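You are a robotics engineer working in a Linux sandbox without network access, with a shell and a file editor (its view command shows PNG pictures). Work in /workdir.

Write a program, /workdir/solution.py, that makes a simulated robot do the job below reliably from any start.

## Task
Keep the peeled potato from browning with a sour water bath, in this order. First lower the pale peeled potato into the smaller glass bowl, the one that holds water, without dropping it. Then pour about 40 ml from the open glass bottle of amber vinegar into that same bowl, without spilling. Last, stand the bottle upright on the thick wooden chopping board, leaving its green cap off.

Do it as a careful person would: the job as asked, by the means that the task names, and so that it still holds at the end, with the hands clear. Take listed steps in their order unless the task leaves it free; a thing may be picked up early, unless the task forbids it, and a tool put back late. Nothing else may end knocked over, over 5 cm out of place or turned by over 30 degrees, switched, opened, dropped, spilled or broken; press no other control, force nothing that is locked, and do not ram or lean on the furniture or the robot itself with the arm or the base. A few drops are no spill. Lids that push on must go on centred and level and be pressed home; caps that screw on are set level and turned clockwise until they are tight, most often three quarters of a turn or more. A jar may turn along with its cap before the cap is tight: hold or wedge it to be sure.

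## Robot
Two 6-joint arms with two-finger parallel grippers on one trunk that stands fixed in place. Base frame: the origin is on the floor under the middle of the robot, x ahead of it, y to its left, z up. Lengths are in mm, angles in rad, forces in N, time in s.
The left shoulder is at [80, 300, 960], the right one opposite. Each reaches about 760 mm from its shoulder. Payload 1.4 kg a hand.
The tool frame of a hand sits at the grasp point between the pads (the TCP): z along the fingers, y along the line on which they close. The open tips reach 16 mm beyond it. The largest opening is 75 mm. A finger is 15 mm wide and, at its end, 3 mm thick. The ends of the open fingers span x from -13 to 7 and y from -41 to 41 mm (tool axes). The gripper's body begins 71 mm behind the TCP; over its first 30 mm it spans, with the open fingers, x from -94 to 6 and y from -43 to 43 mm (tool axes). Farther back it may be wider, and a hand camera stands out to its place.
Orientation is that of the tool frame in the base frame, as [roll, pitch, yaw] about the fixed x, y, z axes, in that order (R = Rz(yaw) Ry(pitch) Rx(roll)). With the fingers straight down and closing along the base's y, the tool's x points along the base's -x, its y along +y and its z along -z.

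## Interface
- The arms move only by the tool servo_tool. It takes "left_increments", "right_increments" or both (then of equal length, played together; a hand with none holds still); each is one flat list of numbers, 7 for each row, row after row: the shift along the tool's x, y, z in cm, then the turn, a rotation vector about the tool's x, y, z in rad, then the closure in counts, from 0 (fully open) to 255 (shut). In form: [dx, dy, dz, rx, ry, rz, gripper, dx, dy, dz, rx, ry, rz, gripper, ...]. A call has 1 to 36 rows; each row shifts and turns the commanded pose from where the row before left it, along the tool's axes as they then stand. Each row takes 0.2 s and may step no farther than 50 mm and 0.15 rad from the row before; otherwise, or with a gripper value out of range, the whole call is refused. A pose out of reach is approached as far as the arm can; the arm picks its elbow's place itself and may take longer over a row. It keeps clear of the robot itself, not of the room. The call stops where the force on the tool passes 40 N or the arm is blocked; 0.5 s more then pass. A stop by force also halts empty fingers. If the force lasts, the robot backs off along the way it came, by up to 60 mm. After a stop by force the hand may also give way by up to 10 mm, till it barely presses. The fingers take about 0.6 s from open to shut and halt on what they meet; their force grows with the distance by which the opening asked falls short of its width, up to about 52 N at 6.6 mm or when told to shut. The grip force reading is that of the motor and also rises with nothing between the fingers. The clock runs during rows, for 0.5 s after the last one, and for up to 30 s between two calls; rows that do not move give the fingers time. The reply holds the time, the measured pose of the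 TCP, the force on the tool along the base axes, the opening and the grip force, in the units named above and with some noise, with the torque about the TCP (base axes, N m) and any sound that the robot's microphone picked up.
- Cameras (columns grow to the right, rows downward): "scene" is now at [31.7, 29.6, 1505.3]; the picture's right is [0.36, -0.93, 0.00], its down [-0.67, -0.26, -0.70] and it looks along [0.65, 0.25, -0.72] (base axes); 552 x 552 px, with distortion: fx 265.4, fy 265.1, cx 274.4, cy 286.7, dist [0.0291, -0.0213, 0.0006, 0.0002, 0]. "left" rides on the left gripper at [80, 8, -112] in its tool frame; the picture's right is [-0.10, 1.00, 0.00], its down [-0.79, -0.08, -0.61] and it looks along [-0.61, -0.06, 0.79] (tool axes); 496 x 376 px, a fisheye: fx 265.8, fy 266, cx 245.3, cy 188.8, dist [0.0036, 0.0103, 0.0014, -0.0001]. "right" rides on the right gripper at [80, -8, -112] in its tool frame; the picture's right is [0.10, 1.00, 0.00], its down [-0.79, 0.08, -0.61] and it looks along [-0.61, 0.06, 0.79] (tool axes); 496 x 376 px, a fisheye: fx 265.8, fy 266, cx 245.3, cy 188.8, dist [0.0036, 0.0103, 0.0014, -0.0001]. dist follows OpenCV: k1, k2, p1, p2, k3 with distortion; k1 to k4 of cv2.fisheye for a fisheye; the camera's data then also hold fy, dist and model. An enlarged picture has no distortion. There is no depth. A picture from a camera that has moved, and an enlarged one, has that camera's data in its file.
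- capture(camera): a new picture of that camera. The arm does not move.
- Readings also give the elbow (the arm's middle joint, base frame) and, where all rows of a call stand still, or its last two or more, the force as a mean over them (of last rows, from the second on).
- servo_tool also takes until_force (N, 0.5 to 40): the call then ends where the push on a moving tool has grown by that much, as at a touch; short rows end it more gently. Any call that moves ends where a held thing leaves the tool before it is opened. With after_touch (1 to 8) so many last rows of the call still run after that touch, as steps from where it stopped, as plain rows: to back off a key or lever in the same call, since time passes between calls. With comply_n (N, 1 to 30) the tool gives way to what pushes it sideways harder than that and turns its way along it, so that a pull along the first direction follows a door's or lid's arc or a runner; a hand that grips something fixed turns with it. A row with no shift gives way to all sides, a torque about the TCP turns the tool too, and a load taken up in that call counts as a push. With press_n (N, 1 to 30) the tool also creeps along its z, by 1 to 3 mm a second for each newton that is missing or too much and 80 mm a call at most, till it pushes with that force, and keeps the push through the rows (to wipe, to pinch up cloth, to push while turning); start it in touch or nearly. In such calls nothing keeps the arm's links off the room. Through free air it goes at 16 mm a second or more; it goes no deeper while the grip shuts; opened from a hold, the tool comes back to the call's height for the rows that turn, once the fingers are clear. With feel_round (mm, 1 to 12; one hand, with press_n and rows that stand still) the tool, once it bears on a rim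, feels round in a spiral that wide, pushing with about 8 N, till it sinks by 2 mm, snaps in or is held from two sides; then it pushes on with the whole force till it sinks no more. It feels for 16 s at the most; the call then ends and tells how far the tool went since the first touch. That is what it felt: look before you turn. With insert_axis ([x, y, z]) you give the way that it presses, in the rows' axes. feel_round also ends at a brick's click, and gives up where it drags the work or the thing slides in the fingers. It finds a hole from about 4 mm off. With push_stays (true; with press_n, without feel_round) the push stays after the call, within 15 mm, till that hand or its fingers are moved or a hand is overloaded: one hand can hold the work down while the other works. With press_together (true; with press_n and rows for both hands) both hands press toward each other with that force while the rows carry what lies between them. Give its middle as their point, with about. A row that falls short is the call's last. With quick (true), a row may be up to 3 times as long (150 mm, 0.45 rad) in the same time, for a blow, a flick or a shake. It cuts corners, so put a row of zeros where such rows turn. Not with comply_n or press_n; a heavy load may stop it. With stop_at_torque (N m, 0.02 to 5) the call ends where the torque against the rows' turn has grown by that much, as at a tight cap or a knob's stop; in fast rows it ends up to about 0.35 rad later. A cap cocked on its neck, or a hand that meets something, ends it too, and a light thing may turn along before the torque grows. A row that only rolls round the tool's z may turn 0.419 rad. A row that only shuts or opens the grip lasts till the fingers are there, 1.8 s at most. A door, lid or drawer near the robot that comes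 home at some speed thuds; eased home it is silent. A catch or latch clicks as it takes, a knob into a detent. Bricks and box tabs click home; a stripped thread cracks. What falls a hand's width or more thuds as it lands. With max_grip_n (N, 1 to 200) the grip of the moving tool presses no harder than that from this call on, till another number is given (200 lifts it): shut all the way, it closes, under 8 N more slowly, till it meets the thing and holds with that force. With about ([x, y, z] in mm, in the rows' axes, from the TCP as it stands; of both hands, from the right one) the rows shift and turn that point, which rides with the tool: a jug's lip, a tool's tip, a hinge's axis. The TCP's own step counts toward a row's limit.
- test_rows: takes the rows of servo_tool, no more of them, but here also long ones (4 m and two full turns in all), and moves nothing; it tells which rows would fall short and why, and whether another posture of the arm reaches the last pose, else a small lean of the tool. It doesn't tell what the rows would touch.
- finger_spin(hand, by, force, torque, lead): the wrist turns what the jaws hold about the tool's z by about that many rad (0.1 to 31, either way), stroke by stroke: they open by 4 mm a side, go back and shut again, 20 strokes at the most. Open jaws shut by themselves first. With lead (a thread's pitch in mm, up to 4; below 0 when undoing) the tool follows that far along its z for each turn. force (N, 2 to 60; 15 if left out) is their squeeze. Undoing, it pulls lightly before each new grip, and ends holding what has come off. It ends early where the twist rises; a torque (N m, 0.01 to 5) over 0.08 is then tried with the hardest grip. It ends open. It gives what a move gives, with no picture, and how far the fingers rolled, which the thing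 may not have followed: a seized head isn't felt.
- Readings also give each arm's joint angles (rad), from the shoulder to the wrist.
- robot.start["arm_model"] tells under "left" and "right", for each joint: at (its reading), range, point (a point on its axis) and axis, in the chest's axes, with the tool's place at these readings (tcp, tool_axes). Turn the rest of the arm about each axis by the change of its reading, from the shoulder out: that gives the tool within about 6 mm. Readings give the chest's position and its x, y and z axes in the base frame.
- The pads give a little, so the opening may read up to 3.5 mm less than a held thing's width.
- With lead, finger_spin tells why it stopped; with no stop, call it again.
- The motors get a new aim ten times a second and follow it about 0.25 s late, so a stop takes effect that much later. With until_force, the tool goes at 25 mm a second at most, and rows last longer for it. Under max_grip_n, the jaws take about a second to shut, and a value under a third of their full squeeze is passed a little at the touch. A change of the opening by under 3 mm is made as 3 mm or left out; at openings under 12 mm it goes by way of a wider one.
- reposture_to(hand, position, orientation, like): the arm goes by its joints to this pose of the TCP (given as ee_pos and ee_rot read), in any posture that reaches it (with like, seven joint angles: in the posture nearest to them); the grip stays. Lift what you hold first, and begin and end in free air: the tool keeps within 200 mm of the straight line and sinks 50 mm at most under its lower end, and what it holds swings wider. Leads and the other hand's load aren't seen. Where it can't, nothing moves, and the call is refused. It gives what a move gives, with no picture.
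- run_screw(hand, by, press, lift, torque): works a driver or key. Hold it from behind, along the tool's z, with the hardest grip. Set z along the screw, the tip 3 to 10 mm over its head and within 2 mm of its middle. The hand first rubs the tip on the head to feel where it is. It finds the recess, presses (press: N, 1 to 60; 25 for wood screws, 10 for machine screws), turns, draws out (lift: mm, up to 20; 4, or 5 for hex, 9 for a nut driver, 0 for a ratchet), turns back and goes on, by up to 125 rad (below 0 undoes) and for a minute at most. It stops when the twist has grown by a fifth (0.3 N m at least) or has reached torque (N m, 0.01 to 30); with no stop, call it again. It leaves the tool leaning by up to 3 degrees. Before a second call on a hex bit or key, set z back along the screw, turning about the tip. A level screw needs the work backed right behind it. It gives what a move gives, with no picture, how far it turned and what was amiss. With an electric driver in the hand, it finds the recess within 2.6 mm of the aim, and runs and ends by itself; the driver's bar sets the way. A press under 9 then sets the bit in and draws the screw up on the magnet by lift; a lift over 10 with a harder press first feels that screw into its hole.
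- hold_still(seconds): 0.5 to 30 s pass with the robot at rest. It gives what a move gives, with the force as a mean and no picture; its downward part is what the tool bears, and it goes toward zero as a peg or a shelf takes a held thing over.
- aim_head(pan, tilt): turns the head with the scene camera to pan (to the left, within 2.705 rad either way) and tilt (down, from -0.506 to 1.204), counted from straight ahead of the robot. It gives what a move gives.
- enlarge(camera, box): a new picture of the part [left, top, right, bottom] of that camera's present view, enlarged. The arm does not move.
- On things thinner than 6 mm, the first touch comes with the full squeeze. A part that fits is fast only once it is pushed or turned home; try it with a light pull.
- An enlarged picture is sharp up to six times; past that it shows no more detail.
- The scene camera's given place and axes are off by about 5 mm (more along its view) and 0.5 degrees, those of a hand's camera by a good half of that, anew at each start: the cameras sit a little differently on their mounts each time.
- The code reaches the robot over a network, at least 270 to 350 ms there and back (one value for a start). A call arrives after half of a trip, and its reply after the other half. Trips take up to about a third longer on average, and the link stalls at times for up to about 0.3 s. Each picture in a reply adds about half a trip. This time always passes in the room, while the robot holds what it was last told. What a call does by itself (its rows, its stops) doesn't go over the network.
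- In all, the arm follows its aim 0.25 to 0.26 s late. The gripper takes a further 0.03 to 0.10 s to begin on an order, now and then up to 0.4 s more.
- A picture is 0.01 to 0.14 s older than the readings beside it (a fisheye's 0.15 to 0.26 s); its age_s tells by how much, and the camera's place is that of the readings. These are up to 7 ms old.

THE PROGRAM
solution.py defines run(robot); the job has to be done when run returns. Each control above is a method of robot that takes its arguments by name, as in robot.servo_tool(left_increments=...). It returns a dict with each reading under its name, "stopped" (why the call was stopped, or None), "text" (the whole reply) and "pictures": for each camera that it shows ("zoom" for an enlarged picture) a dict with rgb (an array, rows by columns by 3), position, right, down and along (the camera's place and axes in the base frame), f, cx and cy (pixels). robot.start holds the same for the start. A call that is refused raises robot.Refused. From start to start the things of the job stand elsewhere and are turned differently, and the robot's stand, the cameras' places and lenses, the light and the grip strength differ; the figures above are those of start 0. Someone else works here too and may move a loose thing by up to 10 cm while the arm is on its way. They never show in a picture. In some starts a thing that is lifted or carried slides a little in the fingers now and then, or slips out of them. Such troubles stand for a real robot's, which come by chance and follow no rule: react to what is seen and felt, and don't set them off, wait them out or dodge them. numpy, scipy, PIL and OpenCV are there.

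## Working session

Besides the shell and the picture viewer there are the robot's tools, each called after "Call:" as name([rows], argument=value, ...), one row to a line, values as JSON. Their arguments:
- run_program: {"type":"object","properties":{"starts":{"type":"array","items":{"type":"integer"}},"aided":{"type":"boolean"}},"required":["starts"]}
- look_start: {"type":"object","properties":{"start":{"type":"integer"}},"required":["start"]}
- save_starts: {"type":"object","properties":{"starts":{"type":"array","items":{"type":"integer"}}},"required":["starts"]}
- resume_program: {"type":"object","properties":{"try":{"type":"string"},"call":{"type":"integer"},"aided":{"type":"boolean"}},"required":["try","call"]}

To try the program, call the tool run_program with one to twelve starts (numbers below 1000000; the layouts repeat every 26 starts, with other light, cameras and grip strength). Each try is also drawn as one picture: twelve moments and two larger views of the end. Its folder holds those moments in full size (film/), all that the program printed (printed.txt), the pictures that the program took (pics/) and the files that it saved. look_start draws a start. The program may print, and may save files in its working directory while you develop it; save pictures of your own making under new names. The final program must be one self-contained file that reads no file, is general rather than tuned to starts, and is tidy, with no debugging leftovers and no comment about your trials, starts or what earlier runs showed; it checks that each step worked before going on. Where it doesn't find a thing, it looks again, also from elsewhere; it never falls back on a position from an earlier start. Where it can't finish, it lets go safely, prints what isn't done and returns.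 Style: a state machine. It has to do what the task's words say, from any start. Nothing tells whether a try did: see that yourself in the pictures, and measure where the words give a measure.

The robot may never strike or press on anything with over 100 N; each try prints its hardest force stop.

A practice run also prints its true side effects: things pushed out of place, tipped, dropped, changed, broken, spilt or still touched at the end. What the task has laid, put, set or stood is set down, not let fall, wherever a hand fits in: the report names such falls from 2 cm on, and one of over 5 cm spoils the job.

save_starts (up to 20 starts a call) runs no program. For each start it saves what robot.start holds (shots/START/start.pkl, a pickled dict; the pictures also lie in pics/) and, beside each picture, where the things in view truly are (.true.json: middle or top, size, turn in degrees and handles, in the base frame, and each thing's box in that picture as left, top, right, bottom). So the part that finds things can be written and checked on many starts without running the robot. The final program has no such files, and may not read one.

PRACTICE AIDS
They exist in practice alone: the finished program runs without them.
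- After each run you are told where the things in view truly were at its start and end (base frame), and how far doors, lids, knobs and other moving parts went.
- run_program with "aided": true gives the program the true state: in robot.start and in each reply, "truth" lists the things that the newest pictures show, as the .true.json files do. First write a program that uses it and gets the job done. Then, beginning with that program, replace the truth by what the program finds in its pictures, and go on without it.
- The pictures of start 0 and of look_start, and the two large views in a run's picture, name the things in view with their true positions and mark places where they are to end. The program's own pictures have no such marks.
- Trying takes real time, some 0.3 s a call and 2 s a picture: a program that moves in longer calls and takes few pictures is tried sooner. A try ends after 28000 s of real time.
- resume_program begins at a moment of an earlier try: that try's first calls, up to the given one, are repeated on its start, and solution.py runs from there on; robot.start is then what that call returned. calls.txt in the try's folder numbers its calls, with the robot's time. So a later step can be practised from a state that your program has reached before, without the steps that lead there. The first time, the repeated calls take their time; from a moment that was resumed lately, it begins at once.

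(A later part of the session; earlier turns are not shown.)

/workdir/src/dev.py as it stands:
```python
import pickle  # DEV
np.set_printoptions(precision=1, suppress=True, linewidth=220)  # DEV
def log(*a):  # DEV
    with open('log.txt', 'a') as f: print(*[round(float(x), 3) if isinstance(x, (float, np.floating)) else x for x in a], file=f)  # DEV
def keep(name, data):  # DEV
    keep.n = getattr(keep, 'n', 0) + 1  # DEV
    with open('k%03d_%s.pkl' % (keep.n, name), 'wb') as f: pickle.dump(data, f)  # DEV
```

```bash
cd /workdir && ls && wc -l src/*.py && cat build.sh && cat src/y_job.py
```

```text
build.sh
dbg
dv.py
kin.py
layouts.pkl
mont.py
pics
runs
shots
solution.py
src
start0
t1.py
t10.py
t11.py
t12.py
t13.py
t14.py
t15.py
t16.py
t17.py
t18.py
t2.py
t3.py
t4.py
t5.py
t6.py
t7.py
t8.py
t9.py
tab.py
  253 src/a_base.py
  171 src/c_things.py
  284 src/d_vision.py
    7 src/dev.py
  105 src/e_register.py
  277 src/f_plan.py
  219 src/g_arm.py
   30 src/x1.py
   11 src/x2.py
  340 src/y_job.py
   33 src/z_x3.py
   38 src/z_x4.py
   38 src/z_x5.py
 1806 total
#!/bin/bash
cd /workdir; cat src/a_base.py src/dev.py src/[b-h]_*.py src/y_job.py "$@" > solution.py; python3 -m pyflakes solution.py 2>/dev/null | head; python3 -c "import ast;ast.parse(open('solution.py').read())"; wc -l solution.py


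# ---------------------------------------------------------------- the job

class Job:
    """A state machine: each state does one step, checks it, and returns the next state."""

    HEAD_AIMS = ((0.1, 0.75), (0.3, 0.8), (-0.15, 0.75), (0.1, 0.55), (0.1, 0.95))
    SHOWINGS = ((rad(38.0), -0.05), (rad(50.0), -0.25), (rad(30.0), 0.1))  # the bottle's tilt and azimuth
    MOST_SETBACKS, MOST_SIPS = 10, 14

    def __init__(self, robot):
        self.robot, self.scene, self.head, self.dose = robot, Scene(), Head(robot), Dose()
        self.left, self.right = Arm(robot, "left", self.scene), Arm(robot, "right", self.scene)
        self.soaking = self.standing = False
        self.setbacks = self.sips = self.showing = 0
        self.tipped = self.shown = self.sighted = None

    def run(self):
        state = self.clear_view
        while state:
            log('STATE', state.__name__)  # DEV
            try:
                state = state()
            except (Setback, self.robot.Refused) as trouble:
                print("Setback:", trouble)
                log('SETBACK', trouble)  # DEV
                self.setbacks += 1
                state = self.recover if self.setbacks < self.MOST_SETBACKS else self.give_up

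    # -- looking

    def find_things(self):
        """Fill the scene from the head camera. Gives the names of the things that were not found."""
        scene, head = self.scene, self.head
        board = find_board(head.view)
        overview = board and head.zoom(level_grid(board.centre, 235.0, 470.0))
        board = board and refine_board(overview, board)
        if not board:
            return ["board"]
        beside_board = board.centre - [0.0, 340.0, 0.0]
        bowl, seen = find_bowl(overview, board.centre, 170.0, np.zeros(overview.rgb.shape[:2], bool))
        if seen < BOWL_SEEN:
            return ["bowl"]
        potato, seen = PotatoFinder(overview, board).search(board.centre, 300.0)
        if seen < POTATO_SEEN and not self.soaking:
            potato, seen = PotatoFinder(self.zoom_round(beside_board), board).search(beside_board, 250.0)
            if seen < POTATO_SEEN:
                return ["potato"]
        places = ([scene.bottle.foot] if scene.bottle else []) + [beside_board, board.centre]
        bottle = next(filter(None, (self.find_bottle(board, place) for place in places)), None)
        if not bottle:
            return ["bottle"]
        scene.board, scene.bowl, scene.bottle, scene.potato = board, bowl, bottle, None if self.soaking else potato
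        scene.overview, scene.open_wood = overview, (~covered(overview, scene.things(), 4)).astype(np.float32)
        return []

    def zoom_round(self, place):
        return self.head.zoom([level_grid(place * [1, 1, 0] + z * UP, 190.0, 380.0) for z in (TABLE_TOP, 1170.0)])

    def find_bottle(self, board, near):
        feet = board.put(level_grid(near, 260.0, 2.0).reshape(-1, 3))
        bottle = BottleFinder(self.zoom_round(near)).search(feet)[0]
        bottle, ring, outline = BottleFinder(self.head.zoom(bottle.hull())).fit(bottle, 2.0, 0.01)
        log('bottle', bottle.foot, deg(bottle.tilt), ring, outline)  # DEV
        return Bottle(board.put(bottle.at(120.0))) if ring > RING_SEEN and outline > OUTLINE_SEEN else None

    def bowl_stays(self):
        """Look past the arms at the bowl, and note where it is. Is that where it was?"""
        scene = self.scene
        view = self.head.zoom(level_grid(scene.bowl.rim, 190.0, 380.0))
        bowl, seen = find_bowl(view, scene.bowl.foot, 115.0, self.left.hides(view) | self.right.hides(view))
        if seen < BOWL_SEEN:
            raise Setback("the bowl is not to be seen")
        stays = norm(bowl.foot - scene.bowl.foot) < 8.0
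        if not stays:
            log('BOWL MOVED', bowl.foot - scene.bowl.foot)  # DEV
            scene.bowl = bowl
        return stays

    def calibrate(self, arm):
        """Learn where the arm truly is, from a view of the board taken well clear of everything."""
        arm.travel(required(arm.planner.board_view(arm.camera), "view of the board"), 10.0)
        if not arm.locate()[1]:
            raise Setback(f"the {arm.side} hand's camera did not recognise the board")

    def sight_potato(self, arm):
        """Check from the hand that the potato still lies there. Gives how far it lies off along the closing line."""
        view, expected = arm.locate()[0], self.scene.potato
        potato, seen = PotatoFinder(view, self.scene.board, own_fingers(view, arm)).search(expected.centre, 60.0)
        shift, closing = potato.centre - expected.centre, unit(arm.pose[1][:, 1] * [1, 1, 0])
        log('potato at', shift, shift @ closing, deg(potato.yaw - expected.yaw) % 180)  # DEV
        if seen < 0.8 * POTATO_SEEN or norm(shift) > 20.0 or abs(math.sin(potato.yaw - expected.yaw)) > 0.35:
            raise Setback("the potato is not where it was")
        return closing * (shift @ closing)

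    def sight_bottle(self, arm, near):
        """Fit the standing bottle in the hand's picture: that tells its place, and the hand's height and tilt."""
        scene, view = self.scene, arm.look()
        leeway = (2.0, 0.008, 0.3) if near else (8.0, 0.025, 0.7)
        bottle, ring, outline = BottleFinder(view, own_fingers(view, arm)).fit(scene.bottle, *leeway)
        log('sight', bottle.at(100) - scene.bottle.at(100), deg(bottle.axis[:2]), ring, outline)  # DEV
        if outline < OUTLINE_SEEN or not near and ring < 0.7 * RING_SEEN:
            raise Setback("the bottle is not where it was")
        in_hand = bottle.moved(*inverse(*arm.pose))
        if not near:
            arm.offsets.learn(arm.reading, bottle.at(100.0), (scene.bottle.foot - bottle.foot) * UP,
                              np.cross(bottle.axis, UP), np.diag([0.0, 0.0, 1 / 3.0, 1 / 0.015, 1 / 0.015, 0.0]) ** 2)
        scene.bottle = Bottle(scene.board.put(in_hand.moved(*arm.pose).at(100.0)))

    # -- handling the bottle

    def lift_bottle(self, arm, grasp):
        scene = self.scene
        self.calibrate(arm)
        standoff = beside(scene.bottle, *grasp, 140.0, 35.0)
        arm.travel(standoff, 6.0)
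        self.sight_bottle(arm, near=False)
        arm.way_out = [standoff]
        arm.go([beside(scene.bottle, *grasp, 60.0)], speed=80.0)
        self.sight_bottle(arm, near=True)
        arm.way_out = [beside(scene.bottle, *grasp, 60.0), standoff]
        arm.go([beside(scene.bottle, *grasp)], speed=50.0)
        arm.look()  # DEV
        arm.take(scene.bottle, 200.0)
        bottle, scene.bottle = scene.bottle, None
        arm.go([beside(bottle, *grasp, 0.0, 25.0), beside(bottle, *grasp, 35.0, 60.0)], 12.0, speed=50.0)
        arm.look()  # DEV
        if arm is self.left:
            arm.glide([beside(bottle, *grasp, 110.0, 150.0)], speed=100.0)

    def stand_bottle(self, arm, on_board):
        """Stand the held bottle on the board, or else beside it within the left arm's easy reach."""
        board, bowl = self.scene.board, self.scene.bowl

        def unfit(foot):
            if on_board:
                return (over(board.outside(foot), -75.0) / 10.0) ** 2 + (over(100.0, bowl.distance(foot + BOWL_HEIGHT * UP)) / 15.0) ** 2
            reach = np.linalg.norm((foot - self.left.kinematics.base)[..., :2], axis=-1)
            return (over(110.0, board.outside(foot)) / 15.0) ** 2 + (over(reach, 560.0) / 25.0) ** 2

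        (p, R), *way_out = required(arm.planner.bottle_stand(arm.held, unfit), "place for the bottle")
        arm.travel((p + 50.0 * UP, R), 6.0, speed=110.0)
        arm.go([(p + 25.0 * UP, R)], speed=40.0)
        self.scene.bottle = Bottle(board.put(arm.set_down((p, R), way_out).foot))
        arm.look()  # DEV
        arm.withdraw()

    # -- states

    def clear_view(self):
        for arm in (self.left, self.right):
            p = arm.pose[0]
            raised = [(p + [-10.0, 0.0, 140.0], FINGERS_DOWN)] if p[2] < 1000.0 else []
            bend = (np.array([290.0, 400.0 * arm.outward, 1045.0]), hand_axes(0.3 * arm.outward, 0.2))
            arm.glide(raised + ([bend] if abs(p[1]) < 400.0 else []) + [arm.rest])
        return self.survey

    def survey(self):
        """Find everything, and go on with the first step that is not done."""
        for aim in np.roll(self.HEAD_AIMS, -(self.setbacks // 3), axis=0).tolist():
            self.head.aim(*aim)
            missing = self.find_things()
            if not missing:
                break
        else:
            raise Setback(f"the {missing[0]} was not found")
        scene = self.scene
        self.soaking = self.soaking or norm((scene.potato.centre - scene.bowl.foot)[:2]) < BOWL_FOOT_RADIUS - 15.0
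        self.standing = scene.board.outside(scene.bottle.foot) < -BOTTLE_RADIUS
        if not self.soaking:
            return self.pick_potato
        return self.report if self.dose.done() and self.standing else self.pick_bottle

    def pick_potato(self):
        arm, scene = self.left, self.scene
        self.calibrate(arm)
        before, (p, R), lifted = required(arm.planner.potato_grasp(), "grasp of the potato")
        arm.travel(before)
        shift = self.sight_potato(arm)
        arm.way_out = [before]
        arm.go([(p + shift - 38.0 * R[:, 2], R)], speed=80.0)
        shift = self.sight_potato(arm)
        arm.go([(p + shift, R)], speed=60.0)
        arm.take(scene.potato.moved(shift, np.eye(3)), 30.0)
        scene.potato = None
        arm.go([lifted], 15.0, speed=80.0)
        return self.lower_potato

    def lower_potato(self):
        arm = self.left
        self.bowl_stays()
        above, (p, R) = required(arm.planner.potato_release(arm.held, 72.0), "way into the bowl")
        arm.travel(above, speed=120.0)
        arm.locate()
        if not self.bowl_stays():
            return self.lower_potato
        arm.way_out = [above]
        arm.go([(p + 20.0 * UP, R)], 4.0, speed=60.0)
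        arm.look()  # DEV
        arm.set_down((p, R), [above], closure=12)
        arm.look()  # DEV
        arm.withdraw()
        return self.survey

    def pick_bottle(self):
        grasp = self.left.planner.bottle_grasp()
        if grasp is None:
            return self.relay_bottle
        if self.right.mount is None:
            self.calibrate(self.right)
            self.right.withdraw()
        self.lift_bottle(self.left, grasp)
        return self.put_bottle_down if self.dose.done() else self.approach_bowl

    def relay_bottle(self):
        """Only the left arm reaches the bowl: the right one brings the bottle within its reach."""
        self.lift_bottle(self.right, required(self.right.planner.bottle_grasp(), "grasp of the bottle"))
        self.stand_bottle(self.right, on_board=False)
        return self.survey

    def approach_bowl(self):
        """Carry the bottle beside the bowl, and set the right hand's camera to watch its liquid."""
        arm, eye = self.left, self.right
        eye.withdraw()
        self.tipped = required(arm.planner.pour(arm.held, rad([30.0, 55.0, 75.0, 92.0])), "way to pour")
        p, R = self.tipped(0.0)
        arm.travel((p + 45.0 * UP, R), 15.0, speed=120.0)
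        if not self.bowl_stays():
            return self.approach_bowl
        self.shown = required(arm.planner.bottle_show(arm.held, *self.SHOWINGS[self.showing % 3]), "way to show the bottle")
        arm.travel(self.shown, 6.0, speed=110.0)
        eye.planner.reserved = [arm.planner.body(arm.planner.angles(*pose), arm.balls())
                                for pose in (self.shown, self.tipped(rad(45.0)), self.tipped(rad(85.0)))]
        eye.travel(required(eye.planner.watch(eye.camera, arm.held.moved(*self.shown), self.shown), "view of the bottle"), 6.0)
        self.sighted = None
        return self.measure

    def measure(self):
        """Read the volume in the bottle off the liquid's line."""
        arm = self.left
        view = self.right.look(arm.held.moved(*arm.pose).hull())
        keep('holder', dict(pose=arm.pose, held=vars(arm.held), opening=arm.opening))  # DEV
        finder = BottleFinder(view)
        if self.sighted is None:
            self.sighted = finder.fit(arm.held.moved(*arm.pose), 12.0, 0.035, 0.5)[0].moved(*inverse(*arm.pose))
            log('first sighting', self.sighted.at(90) - arm.held.at(90), deg(np.cross(arm.held.axis, self.sighted.axis)))  # DEV
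        bottle, ring, outline = finder.fit(self.sighted.moved(*arm.pose), 6.0, 0.03, 0.03)
        level, seen = find_level(view, bottle)
        volume = liquid_volume(level, bottle.tilt)
        now = bottle.moved(*inverse(*arm.pose))
        log('MEASURE', 'slid', now.at(90) - self.sighted.at(90), deg(np.cross(self.sighted.axis, now.axis)), ring, outline, 'tilt', deg(bottle.tilt), 'level', level, seen, 'V', volume)  # DEV
        if ring < RING_SEEN or seen < LEVEL_SEEN or not self.dose.plausible(volume):
            self.showing += 1
            if self.showing % 3 == 0:
                raise Setback("the vinegar's level is not to be seen")
            return self.approach_bowl
        arm.held = Bottle(arm.held.foot + now.foot - self.sighted.foot, arm.held.axis + now.axis - self.sighted.axis)
        self.sighted = now
        self.dose.note(volume)
        log('POURED', self.dose.poured, 'tilt error', deg(self.dose.tilt_error))  # DEV
        if self.dose.done():
            return self.put_bottle_down
        return self.sip if self.sips < self.MOST_SIPS else self.give_up

    def sip(self):
        """Tip the bottle over the bowl for a few seconds, and show it again."""
        arm, dose = self.left, self.dose
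        if not self.bowl_stays():
            return self.approach_bowl
        tilt = dose.next_tilt()
        ready = tilt - rad(7.0)

        def tipping(first, last):
            return [self.tipped(t) for t in np.linspace(first, last, 5)[1:]]

        arm.travel(self.tipped(rad(55.0)), 15.0, speed=110.0)
        arm.go(tipping(rad(55.0), ready), 4.0, spin=0.25)
        lag = ready - arm.held.moved(*arm.pose).tilt
        self.sips += 1
        dose.last_sip = (tilt, dose.USUAL_TIME)
        arm.glide(tipping(ready, tilt + lag), spin=0.12)
        reached, began = arm.held.moved(*arm.pose).tilt, arm.clock
        rows = round((dose.time_for(reached) - dose.LEAST_TIME - 0.9) / arm.ROW_TIME)
        if rows > 0:
            arm.play([arm.aim] * rows)
        dose.last_sip = ((reached + arm.held.moved(*arm.pose).tilt) / 2, dose.LEAST_TIME + arm.clock - began)
        log('SIP want', dose.next_amount(), 'tilt', deg(tilt), 'reached', deg(reached), deg(dose.last_sip[0]), 'for', dose.last_sip[1], 'lip', arm.held.moved(*arm.pose).at(233) - self.scene.bowl.rim)  # DEV
        arm.glide(tipping(tilt, rad(55.0)), spin=0.5)
        arm.travel(self.shown, 6.0, speed=110.0)
        return self.measure

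    def put_bottle_down(self):
        self.right.withdraw()
        self.right.planner.reserved = []
        self.bowl_stays()
        self.stand_bottle(self.left, on_board=True)
        return self.survey

    def recover(self):
        """Set down what the hands still hold, and draw them back."""
        self.robot.hold_still(seconds=1.0)
        reply = self.robot.hold_still(seconds=0.5)
        for arm in (self.right, self.left):
            arm.read(reply)
            if arm.lost_hold() or arm.miss() > 25.0:
                arm.restart()
        if self.left.held and isinstance(self.left.held, Bottle) and self.left.held.moved(*self.left.pose).tilt > rad(60.0):
            self.left.glide([self.tipped(rad(55.0))])
        for arm in (self.right, self.left):
            if isinstance(arm.held, Bottle):
                self.stand_bottle(arm, on_board=self.dose.done())
            elif arm.held:
                p, R = arm.taken_at
                arm.glide(arm.way_out or [arm.aim], speed=70.0)
                arm.travel((p + 25.0 * UP, R))
                arm.set_down((p, R), [(p - 60.0 * R[:, 2] + 15.0 * UP, R)])
            elif arm.grip != OPEN:
                arm.set_grip(OPEN)
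            if self.scene.board:
                arm.withdraw()
            arm.planner.reserved = []
        return self.survey

    def give_up(self):
        try:
            self.recover()
        except (Setback, self.robot.Refused) as trouble:
            print("The hands could not be cleared:", trouble)
        return self.report

    def report(self):
        steps = (("lowering the potato into the water", self.soaking), ("pouring the vinegar", self.dose.done()),
                 ("standing the bottle on the board", self.standing))
        undone = [name for name, done in steps if not done]
        print("Not done: " + "; ".join(undone) if undone else "Done", f"({self.dose.poured:.0f} ml poured).")


def run(robot):
    Job(robot).run()
```

```bash
cd /workdir && cat src/a_base.py src/dev.py src/c_things.py
```

```text
import copy
import math

import cv2
import numpy as np
from scipy import ndimage
from scipy.optimize import brentq, least_squares
from scipy.spatial.distance import cdist
from scipy.spatial.transform import Rotation

UP = np.array([0.0, 0.0, 1.0])
FINGERS_DOWN = np.diag([-1.0, 1.0, -1.0])
OPEN, SHUT = 0, 255
rad, deg = np.radians, np.degrees


# ---------------------------------------------------------------- geometry

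def norm(v):
    return float(np.linalg.norm(v))


def unit(v):
    v = np.asarray(v, float)
    return v / np.linalg.norm(v, axis=-1, keepdims=True)


def dot(a, b):
    return (a * b).sum(-1)


def over(value, allowed):
    return np.maximum(value - allowed, 0.0)


def turn(vector):
    return Rotation.from_rotvec(np.asarray(vector, float)).as_matrix()


def turn_vector(R):
    return Rotation.from_matrix(R).as_rotvec()


def heading(azimuth):
    return np.stack([np.cos(azimuth), np.sin(azimuth), 0.0 * azimuth], -1)


def hand_axes(azimuth, lean, roll=0.0):
    """Tool axes with the fingers leaning from straight down toward an azimuth."""
    angles = np.stack(np.broadcast_arrays(azimuth, -np.asarray(lean), -np.asarray(roll)), -1)
    return Rotation.from_euler("ZYZ", angles).as_matrix() @ FINGERS_DOWN


def euler_axes(yaw, pitch, tilt):
    """Tool axes turned from fingers-down: closing line tilted, then pitched about it, then yawed."""
    return Rotation.from_euler("ZYX", np.stack([yaw, pitch, tilt], -1)).as_matrix() @ FINGERS_DOWN


def inverse(p, R):
    return -R.T @ p, R.T


def between(a, b, step=25.0, step_turn=0.1):
    """Poses on the straight way from pose a (left out) to pose b."""
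    w = turn_vector(a[1].T @ b[1])
    n = max(1, math.ceil(norm(b[0] - a[0]) / step), math.ceil(norm(w) / step_turn))
    return [(a[0] + (b[0] - a[0]) * k / n, a[1] @ turn(w * k / n)) for k in range(1, n + 1)]


def through(poses, step=25.0, step_turn=0.1):
    """Poses on the straight ways through a list of poses, the first left out."""
    return [p for a, b in zip(poses, poses[1:]) for p in between(a, b, step, step_turn)]


def stacked(poses):
    return np.array([p for p, _ in poses]), np.array([R for _, R in poses])


class View:
    """A picture with its camera's lens and place."""

    def __init__(self, picture):
        self.rgb = picture["rgb"]
        self.height, self.width = self.rgb.shape[:2]
        self.origin = np.array(picture["position"], float)
        axes = np.column_stack([picture["right"], picture["down"], picture["along"]])
        self.axes = Rotation.from_matrix(axes).as_matrix()
        self.focal = np.array([picture["f"], picture.get("fy", picture["f"])], float)
        self.centre = np.array([picture["cx"], picture["cy"]], float)
        self.dist = np.array(picture.get("dist", np.zeros(5)), float)
        self.fisheye = picture.get("model") == "fisheye"

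    def moved(self, p, R):
        view = copy.copy(self)
        view.origin, view.axes = p + R @ self.origin, R @ self.axes
        return view

    def nudged(self, shift, spin):
        """The same picture, with its camera shifted and turned in place."""
        return self.moved(self.origin + shift - turn(spin) @ self.origin, turn(spin))

    def box(self, points, margin):
        """The part of the picture, of the picture's own shape, that holds the points."""
        pixels, size = self.project(points).reshape(-1, 2), np.array([self.width, self.height])
        half = size / 2 * np.clip(((np.ptp(pixels, axis=0) + 2 * margin) / size).max(), 1 / 6, 1.0)
        middle = np.clip((pixels.min(0) + pixels.max(0)) / 2, half, size - half)
        return [int(round(v)) for v in (*(middle - half), *(middle + half))]

    def project(self, points):
        c = (np.asarray(points, float) - self.origin) @ self.axes
        k = self.dist
        if self.fisheye:
            r = np.maximum(np.hypot(c[..., 0], c[..., 1]), 1e-9)
            t = np.arctan2(r, c[..., 2])
            t2 = np.minimum(t * t, 2.5)
            xy = c[..., :2] * (t * (1 + t2 * (k[0] + t2 * (k[1] + t2 * (k[2] + t2 * k[3])))) / r)[..., None]
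        else:
            depth = np.maximum(c[..., 2], 1e-3)
            x, y = c[..., 0] / depth, c[..., 1] / depth
            r2 = np.minimum(x * x + y * y, 2.5)
            g = 1 + r2 * (k[0] + r2 * (k[1] + r2 * k[4]))
            xy = np.stack([x * g + 2 * k[2] * x * y + k[3] * (r2 + 2 * x * x),
                           y * g + k[2] * (r2 + 2 * y * y) + 2 * k[3] * x * y], -1)
        return xy * self.focal + self.centre

    def rays(self, pixels):
        pixels = np.asarray(pixels, float)
        xy = ((pixels - self.centre) / self.focal).reshape(-1, 1, 2)
        undistort = cv2.fisheye.undistortPoints if self.fisheye else cv2.undistortPoints
        xy = undistort(xy, np.eye(3), self.dist).reshape(pixels.shape)
        return unit(np.concatenate([xy, np.ones(xy.shape[:-1] + (1,))], -1)) @ self.axes.T

    def on_level(self, pixels, z):
        d = self.rays(pixels)
        return self.origin + d * ((z - self.origin[2]) / d[..., 2])[..., None]

    def shows(self, pixels, margin=0):
        return ((pixels >= margin) & (pixels <= np.array([self.width, self.height]) - 1 - margin)).all(-1)


def sample(image, pixels):
    """The image's values at any array of pixel places."""
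    flat = np.asarray(pixels, np.float32).reshape(-1, 2)
    count = len(flat)
    grid = np.resize(flat, (-(-count // 1024), 1024, 2))
    values = cv2.remap(image, grid, None, cv2.INTER_LINEAR, borderMode=cv2.BORDER_REPLICATE)
    return values.reshape((-1,) + image.shape[2:])[:count].reshape(pixels.shape[:-1] + image.shape[2:])


# ---------------------------------------------------------------- arms

class Kinematics:
    """One arm in closed form: a turning base, three parallel joints, a side swing and a roll."""

    def __init__(self, model, chest):
        used = [i for i, axis in enumerate(model["axis"]) if norm(axis) > 0.5]
        axis = unit(np.array(model["axis"])[used])
        point = np.array(model["point"])[used] + chest
        R = Rotation.from_matrix(np.array(model["tool_axes"]).T).as_matrix()
        wrist = point[5] + axis[5] * ((point[4] - point[5]) @ axis[5])
        self.wrist_in_tool = R.T @ (wrist - np.array(model["tcp"]) - chest)
        normal = axis[1]
        out = np.cross(normal, UP)
        links = np.array([point[2] - point[1], point[3] - point[2], wrist - point[3]])
        self.base = np.append(point[0][:2], point[1][2])
        self.offset = (point[1] - point[0]) @ out
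        self.lengths = np.linalg.norm(links, axis=1)
        slopes = np.arctan2(links @ out, links[:, 2]) % (2 * np.pi)
        slopes[0] = math.atan2(links[0] @ out, links[0][2])
        signs = np.sign([axis[0][2], 1, 1, 1, np.cross(axis[4], R[:, 2]) @ normal, axis[5] @ R[:, 2]])
        travel = (np.array(model["range"])[used].T - np.array(model["at"])[used]) * signs
        self.low, self.high = np.sort(self._angles(math.atan2(out[1], out[0]), slopes, normal, R) + travel, axis=0)
        self.high[2] = min(self.high[2], np.pi)
        self.low[2] = max(self.low[2], 0.25)

    @staticmethod
    def _angles(azimuth, slopes, normal, R):
        swing = np.arcsin(np.clip(dot(R[..., 2], normal), -1, 1))
        roll = np.arctan2(dot(R[..., 0], normal), dot(R[..., 1], normal))
        return np.stack([azimuth, slopes[0], slopes[1] - slopes[0], slopes[2] - slopes[1], swing, roll], -1)

    def angles(self, p, R):
        """Joint angles for tool poses. Out of reach, the elbow's angle turns negative."""
        upper, fore, last = self.lengths
        wrist = p + R @ self.wrist_in_tool - self.base
        azimuth = np.arctan2(wrist[..., 1], wrist[..., 0])
        out = heading(azimuth)
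        last_slope = np.arctan2(dot(R[..., 2], out), R[..., 2, 2]) % (2 * np.pi)
        ahead = dot(wrist, out) - self.offset - last * np.sin(last_slope)
        above = wrist[..., 2] - last * np.cos(last_slope)
        cosine = (ahead ** 2 + above ** 2 - upper ** 2 - fore ** 2) / (2 * upper * fore)
        bend = np.arccos(np.clip(cosine, -1, 1)) - np.maximum(cosine - 1, 0)
        slope = np.arctan2(ahead, above) - np.arctan2(fore * np.sin(bend), upper + fore * np.cos(bend))
        return self._angles(azimuth, (slope, slope + bend, last_slope), np.cross(UP, out), R)

    def chain(self, angles):
        """For joint angles: a point on each joint's axis, these axes, and the tool's pose."""
        out = heading(angles[..., 0])
        normal = np.cross(UP, out)
        slopes = np.cumsum(angles[..., 1:4], -1)[..., None]
        links = out[..., None, :] * np.sin(slopes) + UP * np.cos(slopes)
        points = [self.base + 0 * out, self.base + self.offset * out]
        for k in range(3):
            points.append(points[-1] + self.lengths[k] * links[..., k, :])
        last, swing, roll = links[..., 2, :], angles[..., 4:5], angles[..., 5:6]
        z, y = last * np.cos(swing) + normal * np.sin(swing), normal * np.cos(swing) - last * np.sin(swing)
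        x = np.cross(y, z)
        R = np.stack([x * np.cos(roll) + y * np.sin(roll), y * np.cos(roll) - x * np.sin(roll), z], -1)
        axes = [UP + 0 * out, normal, normal, normal, np.cross(last, normal), z]
        return np.stack(points + points[-1:], -2), np.stack(axes, -2), (points[-1] - R @ self.wrist_in_tool, R)

    def twists(self, p, R):
        """How each joint, and a shift of the whole arm, moves (upper rows) and turns (lower rows) the tool."""
        points, axes, _ = self.chain(self.angles(p, R))
        return np.block([[np.cross(axes, p - points).T, np.eye(3)], [axes.T, np.zeros((3, 3))]])


class Offsets:
    """Kalman estimate of how far an arm truly is from its readings: an offset at each joint and at its foot."""

    def __init__(self, kinematics):
        self.kinematics = kinematics
        self.values = np.zeros(9)
        self.covariance = np.diag([0.03] * 6 + [8.0] * 3) ** 2
        self.joints = None

    def true_pose(self, p, R):
        error = self.kinematics.twists(p, R) @ self.values
        return p + error[:3], turn(error[3:]) @ R

    def read_pose(self, p, R):
        read = (p, R)
        for _ in range(3):
            error = self.kinematics.twists(*read) @ self.values
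            read = (p - error[:3], turn(-error[3:]) @ R)
        return read

    def room(self, angles):
        """How far true joint angles stay from the joints' ends."""
        read = angles - self.values[:6]
        return np.minimum(read - self.kinematics.low, self.kinematics.high - read).min(-1)

    def learn(self, read, point, shift, spin, information):
        """Take in that a point riding with the hand truly lies shifted, and the hand turned, by so much more."""
        joints = self.kinematics.angles(*read)
        if self.joints is not None:
            drift = min(norm(joints - self.joints), 1.5) + 0.05
            self.covariance = self.covariance + drift * np.diag([0.006] * 6 + [2.0] * 3) ** 2
        self.joints = joints
        twists = self.kinematics.twists(*read)
        twists[:3] += np.cross(twists[3:].T, point - self.true_pose(*read)[0]).T
        self.covariance = np.linalg.inv(np.linalg.inv(self.covariance) + twists.T @ information @ twists)
        self.values = self.values + self.covariance @ twists.T @ information @ np.append(shift, spin)
import pickle  # DEV
np.set_printoptions(precision=1, suppress=True, linewidth=220)  # DEV
def log(*a):  # DEV
    with open('log.txt', 'a') as f: print(*[round(float(x), 3) if isinstance(x, (float, np.floating)) else x for x in a], file=f)  # DEV
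def keep(name, data):  # DEV
    keep.n = getattr(keep, 'n', 0) + 1  # DEV
    with open('k%03d_%s.pkl' % (keep.n, name), 'wb') as f: pickle.dump(data, f)  # DEV


# ---------------------------------------------------------------- the things, in mm

TABLE_TOP, BOARD_TOP = 921.0, 960.0
BOARD_HALF = np.array([214.5, 220.0])
BOWL_RADIUS, BOWL_HEIGHT, BOWL_FOOT_RADIUS, BOWL_FLOOR = 97.5, 86.0, 84.0, 5.0
POTATO_HALF = np.array([54.0, 27.0, 23.5])
BOTTLE_RADIUS, BOTTLE_HEIGHT, BOTTLE_WALL, BOTTLE_FLOOR = 33.0, 233.0, 3.0, 6.0
BOTTLE_PROFILE = np.array([[0, 29.0], [2, 31.4], [6, 32.8], [126, 32.9], [133, 32.5], [142, 30.6], [162, 24.0],
                           [182, 16.6], [192, 13.7], [200, 12.7], [233, 12.9]])
RING_HEIGHT, RING_RADIUS, LABEL_TOP = 215.0, 15.2, 122.5


def bottle_radius(z):
    return np.interp(z, *BOTTLE_PROFILE.T)


def liquid_volume(level, tilt):
    """The ml in a tilted bottle whose liquid's surface cuts the axis at that height."""
    z = np.arange(BOTTLE_FLOOR + 0.25, BOTTLE_HEIGHT, 0.5)
    radius = bottle_radius(z) - BOTTLE_WALL
    cut = np.clip((z - level) / (radius * math.tan(tilt)), -1.0, 1.0)
    return float((radius ** 2 * (np.arccos(cut) - cut * np.sqrt(1 - cut ** 2))).sum() * 0.5 / 1000.0)


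def circle(centre, radius, count=24):
    angles = np.linspace(0, 2 * np.pi, count, endpoint=False)
    return np.asarray(centre)[..., None, :] + radius * np.stack([np.cos(angles), np.sin(angles), 0 * angles], -1)


class Board:
    def __init__(self, x, y, yaw):
        self.centre, self.axes = np.array([x, y, BOARD_TOP]), turn(UP * yaw)

    def outside(self, points):
        """How far points lie outside the board's outline; negative inside."""
        over = np.abs(((points - self.centre) @ self.axes)[..., :2]) - BOARD_HALF
        return np.linalg.norm(np.maximum(over, 0), axis=-1) + np.minimum(over.max(-1), 0)

    def put(self, points):
        """The places under the points, on the board or on the table."""
        level = np.where(self.outside(points) < 0, BOARD_TOP, TABLE_TOP)
        return np.concatenate([points[..., :2], level[..., None]], -1)

    def distance(self, points):
        side, above = self.outside(points), points[..., 2] - BOARD_TOP
        return np.hypot(np.maximum(side, 0), np.maximum(above, 0)) + np.minimum(np.maximum(side, above), 0)


class Bowl:
    def __init__(self, foot):
        self.foot = np.asarray(foot, float)
        self.rim = self.foot + BOWL_HEIGHT * UP

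    def hull(self):
        return np.vstack([circle(self.foot, BOWL_FOOT_RADIUS), circle(self.rim, BOWL_RADIUS)])

    def distance(self, points):
        """Distance from the glass wall."""
        d = points - self.foot
        z = np.clip(d[..., 2], 0, BOWL_HEIGHT)
        wall = BOWL_FOOT_RADIUS + (BOWL_RADIUS - BOWL_FOOT_RADIUS) * z / BOWL_HEIGHT - 3.0
        return np.hypot(np.hypot(d[..., 0], d[..., 1]) - wall, d[..., 2] - z) - 3.0


class Potato:
    WEIGHT, WIDTHS = 1.4, (40.0, 68.0)  # N, and the openings that a good grasp can read

    def __init__(self, centre, axes):
        self.centre, self.axes = np.asarray(centre, float), axes
        self.yaw = math.atan2(axes[1, 0], axes[0, 0])

    def moved(self, p, R):
        return Potato(p + R @ self.centre, R @ self.axes)

    def balls(self):
        return np.array([[*(self.centre + s * self.axes[:, 0]), 28.0] for s in (-27.0, 0.0, 27.0)])

    def hull(self):
        shell = [circle(UP * math.sin(t), math.cos(t), 16) for t in (-1.2, -0.6, 0.0, 0.6, 1.2)]
        return self.centre + (np.vstack(shell) * POTATO_HALF) @ self.axes.T

    def distance(self, points):
        d = (points - self.centre) @ self.axes
        d[..., 0] = np.maximum(np.abs(d[..., 0]) - (POTATO_HALF[0] - POTATO_HALF[1]), 0)
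        return np.linalg.norm(d, axis=-1) - POTATO_HALF[1]


class Bottle:
    WEIGHT, WIDTHS = 6.7, (57.0, 68.0)

    def __init__(self, foot, axis=UP):
        self.foot, self.axis = np.asarray(foot, float), unit(axis)
        self.centre, self.tilt = self.at(85.0), math.acos(np.clip(self.axis[2], -1.0, 1.0))

    def at(self, height):
        return self.foot + height * self.axis

    def moved(self, p, R):
        return Bottle(p + R @ self.foot, R @ self.axis)

    def balls(self):
        rim = self.hull()[:12:2]
        body = [[*self.at(z), bottle_radius(z) + 2.0] for z in (35.0, 60.0, 85.0, 110.0, 130.0, 155.0, 175.0, 195.0, 220.0)]
        return np.vstack([np.column_stack([rim, np.zeros(len(rim))]), body])

    def hull(self):
        axes = Rotation.align_vectors(self.axis, UP)[0].as_matrix()
        return self.foot + np.vstack([circle(z * UP, r + 2.0, 12) for z, r in BOTTLE_PROFILE[[0, 2, 4, -1]]]) @ axes.T

    def distance(self, points):
        d = points - self.foot
        along = d @ self.axis
        z = np.clip(along, 0, BOTTLE_HEIGHT)
        side = np.linalg.norm(d - along[..., None] * self.axis, axis=-1) - bottle_radius(z)
        return np.where(along == z, side, np.hypot(np.maximum(side, 0), along - z))


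class Dose:
    """The account of the vinegar, with a model of its flow: what a tilted bottle cannot keep drains as over a weir."""

    WANTED, ENOUGH = 40.0, 37.0  # ml
    RATE, USUAL_TIME, LEAST_TIME = 0.0137, 4.0, 1.5

    def __init__(self):
        self.poured, self.volume, self.last_sip = 0.0, None, None
        self.tilt_error, self.flowed = 0.0, False

    def done(self):
        return self.poured >= self.ENOUGH

    @classmethod
    def drained(cls, volume, tilt, seconds):
        mouth = BOTTLE_PROFILE[-1, 1] - BOTTLE_WALL
        excess = max(volume - liquid_volume(BOTTLE_HEIGHT - mouth * math.tan(tilt), tilt), 0.0)
        return excess * (1.0 - (1.0 + cls.RATE * math.sqrt(excess) * seconds) ** -2)

    def ideal_tilt(self, amount, seconds):
        """The tilt at which that amount runs out in that time."""
        steepest = rad(89.9)
        amount = min(amount, 0.99 * self.drained(self.volume, steepest, seconds))
        return brentq(lambda tilt: self.drained(self.volume, tilt, seconds) - amount, rad(20.0), steepest)

    def next_amount(self):
        """A small sip till the flow has been seen; then most of what is missing, and at last all of it."""
        missing = self.WANTED - self.poured
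        return min(missing, max(0.7 * missing, 14.0) if self.flowed else 9.0)

    def next_tilt(self):
        return self.ideal_tilt(self.next_amount(), self.USUAL_TIME) - self.tilt_error

    def time_for(self, tilt):
        """How long the next sip has to last at the tilt that the bottle has come to."""
        times = np.arange(self.LEAST_TIME, 8.0, 0.1)
        tilt = min(tilt + self.tilt_error, rad(89.9))
        return times[np.argmin([abs(self.drained(self.volume, tilt, t) - self.next_amount()) - 0.01 * t for t in times])]

    def plausible(self, volume):
        return self.last_sip is None or -6.0 < self.volume - volume < 80.0

    def note(self, volume):
        """Take in a measured volume, and learn from the sip before it."""
        if self.last_sip is not None:
            (tilt, seconds), amount = self.last_sip, self.volume - volume
            self.poured += amount
            if amount > 2.5:
                self.tilt_error, self.flowed = self.ideal_tilt(amount, seconds) - tilt, True
            else:
                self.tilt_error -= rad(0.4 if self.flowed else 1.2)
        self.volume, self.last_sip = volume, None
```

```bash
cd /workdir && cat src/g_arm.py
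```

```text
# ---------------------------------------------------------------- the robot

class Setback(Exception):
    """A step did not work as planned."""


def required(plan, what):
    if plan is None:
        raise Setback(f"no {what} was found")
    return plan


class Arm:
    """One arm: where it truly is, moves given as poses in the base frame, and its camera."""

    ROW_TIME, MOST_ROWS = 0.2, 36
    STIFFNESS = np.array([80.0, 80.0, 80.0, 10.0, 10.0, 10.0])  # N m / rad
    FRICTION = np.array([0.003, 0.010, 0.004, 0.004, 0.003, 0.006])  # rad by which a joint trails its command

    def __init__(self, robot, side, scene):
        self.robot, self.side, self.scene = robot, side, scene
        self.outward = 1.0 if side == "left" else -1.0
        self.kinematics = Kinematics(robot.start["arm_model"][side], np.array(robot.start["chest position"]))
        self.offsets = Offsets(self.kinematics)
        self.planner = Planner(self.offsets, scene)
        self.grip, self.held, self.weight, self.mount = OPEN, None, 0.0, None
        self.rest = (np.array([265.0, 480.0 * self.outward, 1060.0]), hand_axes(0.6 * self.outward, 0.3))
        self.way_out, self.taken_at = [], None
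        self.read(robot.start)
        self.restart()
        self.camera = View(robot.start["pictures"][side]).moved(*inverse(*self.reading))

    def read(self, reply):
        self.reading = (np.array(reply[self.side + "_ee_pos"], float),
                        Rotation.from_euler("xyz", reply[self.side + "_ee_rot"]).as_matrix())
        self.opening = reply[self.side + "_gripper_width"]
        self.stopped, self.clock = reply["stopped"], reply["time_s"]
        self.reply = reply  # DEV

    @property
    def pose(self):
        return self.offsets.true_pose(*self.reading)

    def balls(self):
        return np.vstack([hand_balls(self.opening)] + ([self.held.balls()] if self.held else []))

    def hides(self, view):
        """Mask of the pixels of another camera's picture that this arm may cover."""
        mask = np.zeros((view.height, view.width), np.uint8)
        for point, radius in zip(*self.planner.body(self.planner.angles(*self.pose), self.balls())):
            depth = (point - view.origin) @ view.axes[:, 2]
            if depth > 100.0:
                cv2.circle(mask, np.clip(view.project(point), -5000, 5000).astype(int).tolist(),
                           int((radius + 8.0) * view.focal[0] / depth), 1, -1)
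        return mask > 0

    def lost_hold(self):
        return self.held is not None and self.opening < 20.0

    def restart(self):
        """Count the next rows from where the arm is read to be."""
        if self.lost_hold():
            self.held, self.weight = None, 0.0
        self.target, self.course, self.trim = self.kinematics.angles(*self.reading), np.zeros(6), np.zeros(6)
        self.command = self.needed_command()

    @property
    def aim(self):
        return self.offsets.true_pose(*self.kinematics.chain(self.target)[2])

    def needed_command(self):
        """The pose to command so that the soft joints come to rest at their targets, under the load they bear."""
        points, axes, (p, R) = self.kinematics.chain(self.target)
        load = p + R @ self.held.centre if self.held else p
        sag = dot(axes, np.cross(load - points, -self.weight * UP)) / 1000.0 / self.STIFFNESS
        angles = self.target - sag + self.course * self.FRICTION + self.trim
        return self.kinematics.chain(np.clip(angles, self.kinematics.low, self.kinematics.high))[2]

    def play(self, poses, weight=None, **options):
        """A row for each pose, while the borne weight (N) changes evenly to the one given."""
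        commands = [self.command]
        weights = np.linspace(self.weight, self.weight if weight is None else weight, len(poses) + 1)[1:]
        for pose, self.weight in zip(poses, weights):
            angles = self.kinematics.angles(*self.offsets.read_pose(*pose))
            self.target, self.course = angles, np.clip(self.course + (angles - self.target) / 0.008, -1.0, 1.0)
            commands += between(commands[-1], self.needed_command(), 45.0, 0.14)
        self.command = commands[-1]
        rows = [[*(R0.T @ (p1 - p0) / 10.0), *turn_vector(R0.T @ R1), self.grip]
                for (p0, R0), (p1, R1) in zip(commands, commands[1:])]
        for first in range(0, len(rows), self.MOST_ROWS):
            flat = [float(v) for row in rows[first:first + self.MOST_ROWS] for v in row]
            self.read(self.robot.servo_tool(**{self.side + "_increments": flat}, **options))
            if self.stopped or self.lost_hold():
                log(self.reply['text'][:700], self.stopped)  # DEV
                raise Setback(f"the {self.side} arm {'lost its hold' if self.lost_hold() else 'was stopped'}")
        log('  move', self.side[0], len(rows), self.pose[0], 'err', self.pose[0] - poses[-1][0], deg(turn_vector(self.pose[1] @ poses[-1][1].T)), 'w', self.opening, 't', self.reply['time_s'], *[l for l in self.reply['text'].split('\n') if 'sound' in l or 'hear' in l])  # DEV
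        with open('joints.txt', 'a') as f: print(self.outward, len(rows), self.weight, *self.target, *self.kinematics.angles(*self.reading), *self.kinematics.angles(*self.command), *self.course, *self.trim, file=f)  # DEV

    def glide(self, waypoints, speed=160.0, spin=0.55, **options):
        """Through the waypoints at the given pace (mm/s, rad/s), easing in and out."""
        dense = [self.aim] + through([self.aim] + list(waypoints), 4.0, 0.02)
        p, R = stacked(dense)
        turns = turn_vector(R[:-1].transpose(0, 2, 1) @ R[1:])
        steps = np.maximum(np.linalg.norm(np.diff(p, axis=0), axis=1) / speed, np.linalg.norm(turns, axis=1) / spin)
        clock = np.append(0.0, np.cumsum(steps + 1e-9))
        count = math.ceil(clock[-1] / self.ROW_TIME)
        count += 2 if count > 1 else 0
        pace = np.minimum(np.minimum(np.arange(1, count + 1), np.arange(count, 0, -1)), 3)
        places = np.interp(np.cumsum(pace) / pace.sum() * clock[-1], clock, np.arange(len(dense)))
        poses = []
        for place in places:
            k = min(int(place), len(dense) - 2)
            poses.append((p[k] + (p[k + 1] - p[k]) * (place - k), R[k] @ turn(turns[k] * (place - k))))
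        self.play(poses, **options)

    def miss(self):
        """How far the hand is from its aim: in mm, and a turn as the way it makes at a hand's length."""
        (p, R), (aim, axes) = self.pose, self.aim
        return max(norm(p - aim), 120.0 * norm(turn_vector(R.T @ axes)))

    def go(self, waypoints, within=3.0, **pace):
        """Glide, then trim the command until the last pose is read as reached."""
        self.glide(waypoints, **pace)
        for _ in range(4):
            if self.miss() <= within:
                break
            self.trim += 0.6 * (self.target - self.kinematics.angles(*self.reading))
            self.play([waypoints[-1]] * 2)
        if self.miss() > within + 15.0:
            raise Setback(f"the {self.side} arm fell short")

    def travel(self, goal, within=4.0, **pace):
        """Go by a route that keeps clear of the scene, and keeps a held bottle upright."""
        upright = self.held.axis if isinstance(self.held, Bottle) else None
        route = self.planner.route(self.aim, goal, self.balls(), upright=upright)
        self.go(required(route, f"free way for the {self.side} arm"), within, **pace)

    def set_grip(self, closure, rows=5, **options):
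        self.grip = closure
        self.play([self.aim] * rows, **options)

    def take(self, thing, force):
        """Close on a thing that lies between the fingers, check its width, and take up its weight."""
        self.set_grip(SHUT, 7, max_grip_n=force)
        log('grip', self.opening, self.reply[self.side + '_finger_force'])  # DEV
        if not thing.WIDTHS[0] < self.opening < thing.WIDTHS[1]:
            raise Setback(f"the {self.side} hand missed its grasp")
        self.held, self.taken_at, self.way_out = thing.moved(*inverse(*self.pose)), self.pose, []
        self.play([self.aim] * 8, thing.WEIGHT)

    def set_down(self, pose, way_out, closure=OPEN):
        """Lower what is held from just above a pose till it is borne, and let go. Gives it as it then stands."""
        p, R = pose
        self.way_out = way_out
        self.glide([(p - 3.0 * UP, R)], speed=25.0)
        self.play([self.aim] * 12, -2.0)
        rise = self.pose[0][2] - p[2]
        log('borne at', rise)  # DEV
        if not -22.0 < rise < 45.0:
            raise Setback(f"the {self.side} hand found no footing for its load")
        self.play([(p + rise * UP, R)] * 4, 0.0)
        thing, self.held = self.held.moved(*self.pose), None
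        self.set_grip(closure)
        return thing

    def withdraw(self):
        """Leave a tight place the way that was noted for it, and go to rest beside the table."""
        if self.way_out:
            self.glide(self.way_out, speed=70.0)
        self.way_out, self.grip = [], OPEN
        if norm(self.aim[0] - self.rest[0]) > 50.0:
            self.travel(self.rest, 20.0)

    def look(self, at=None):
        """The hand camera's picture, truly placed; enlarged round the points that are given."""
        if at is None:
            view = View(self.robot.capture(camera=self.side)["pictures"][self.side])
            R = view.axes @ self.camera.axes.T
            self.reading = (view.origin - R @ self.camera.origin, R)
        else:
            box = self.camera.nudged(self.mount, np.zeros(3)).moved(*self.pose).box(at, 16)
            view = View(self.robot.enlarge(camera=self.side, box=box)["pictures"]["zoom"])
        view = view.moved(*inverse(*self.reading))
        if self.mount is None:
            self.mount = mount_shift(view)
        view = view.nudged(self.mount, np.zeros(3)).moved(*self.pose)
        keep(self.side, dict(view=vars(view), pose=self.pose, reading=self.reading, held=self.held and vars(self.held)))  # DEV
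        return view

    def locate(self):
        """Look, and learn from the board's grain where the hand truly is. Gives the picture, and whether that worked."""
        view = self.look()
        error = locate_camera(view, self.scene)
        if error:
            in_hand = view.moved(*inverse(*self.pose))
            self.offsets.learn(self.reading, view.origin, *error)
            view = in_hand.moved(*self.pose)
        return view, error is not None


class Head:
    """The head camera."""

    def __init__(self, robot):
        self.robot, self.aimed, self.view = robot, None, None

    def aim(self, pan, tilt):
        if self.aimed != (pan, tilt):
            self.robot.aim_head(pan=pan, tilt=tilt)
            self.aimed = (pan, tilt)
        self.view = View(self.robot.capture(camera="scene")["pictures"]["scene"])
        keep('head', dict(view=vars(self.view)))  # DEV

    def zoom(self, points):
        view = View(self.robot.enlarge(camera="scene", box=self.view.box(points, 4))["pictures"]["zoom"])
        keep('zoom', dict(view=vars(view)))  # DEV
        return view
```

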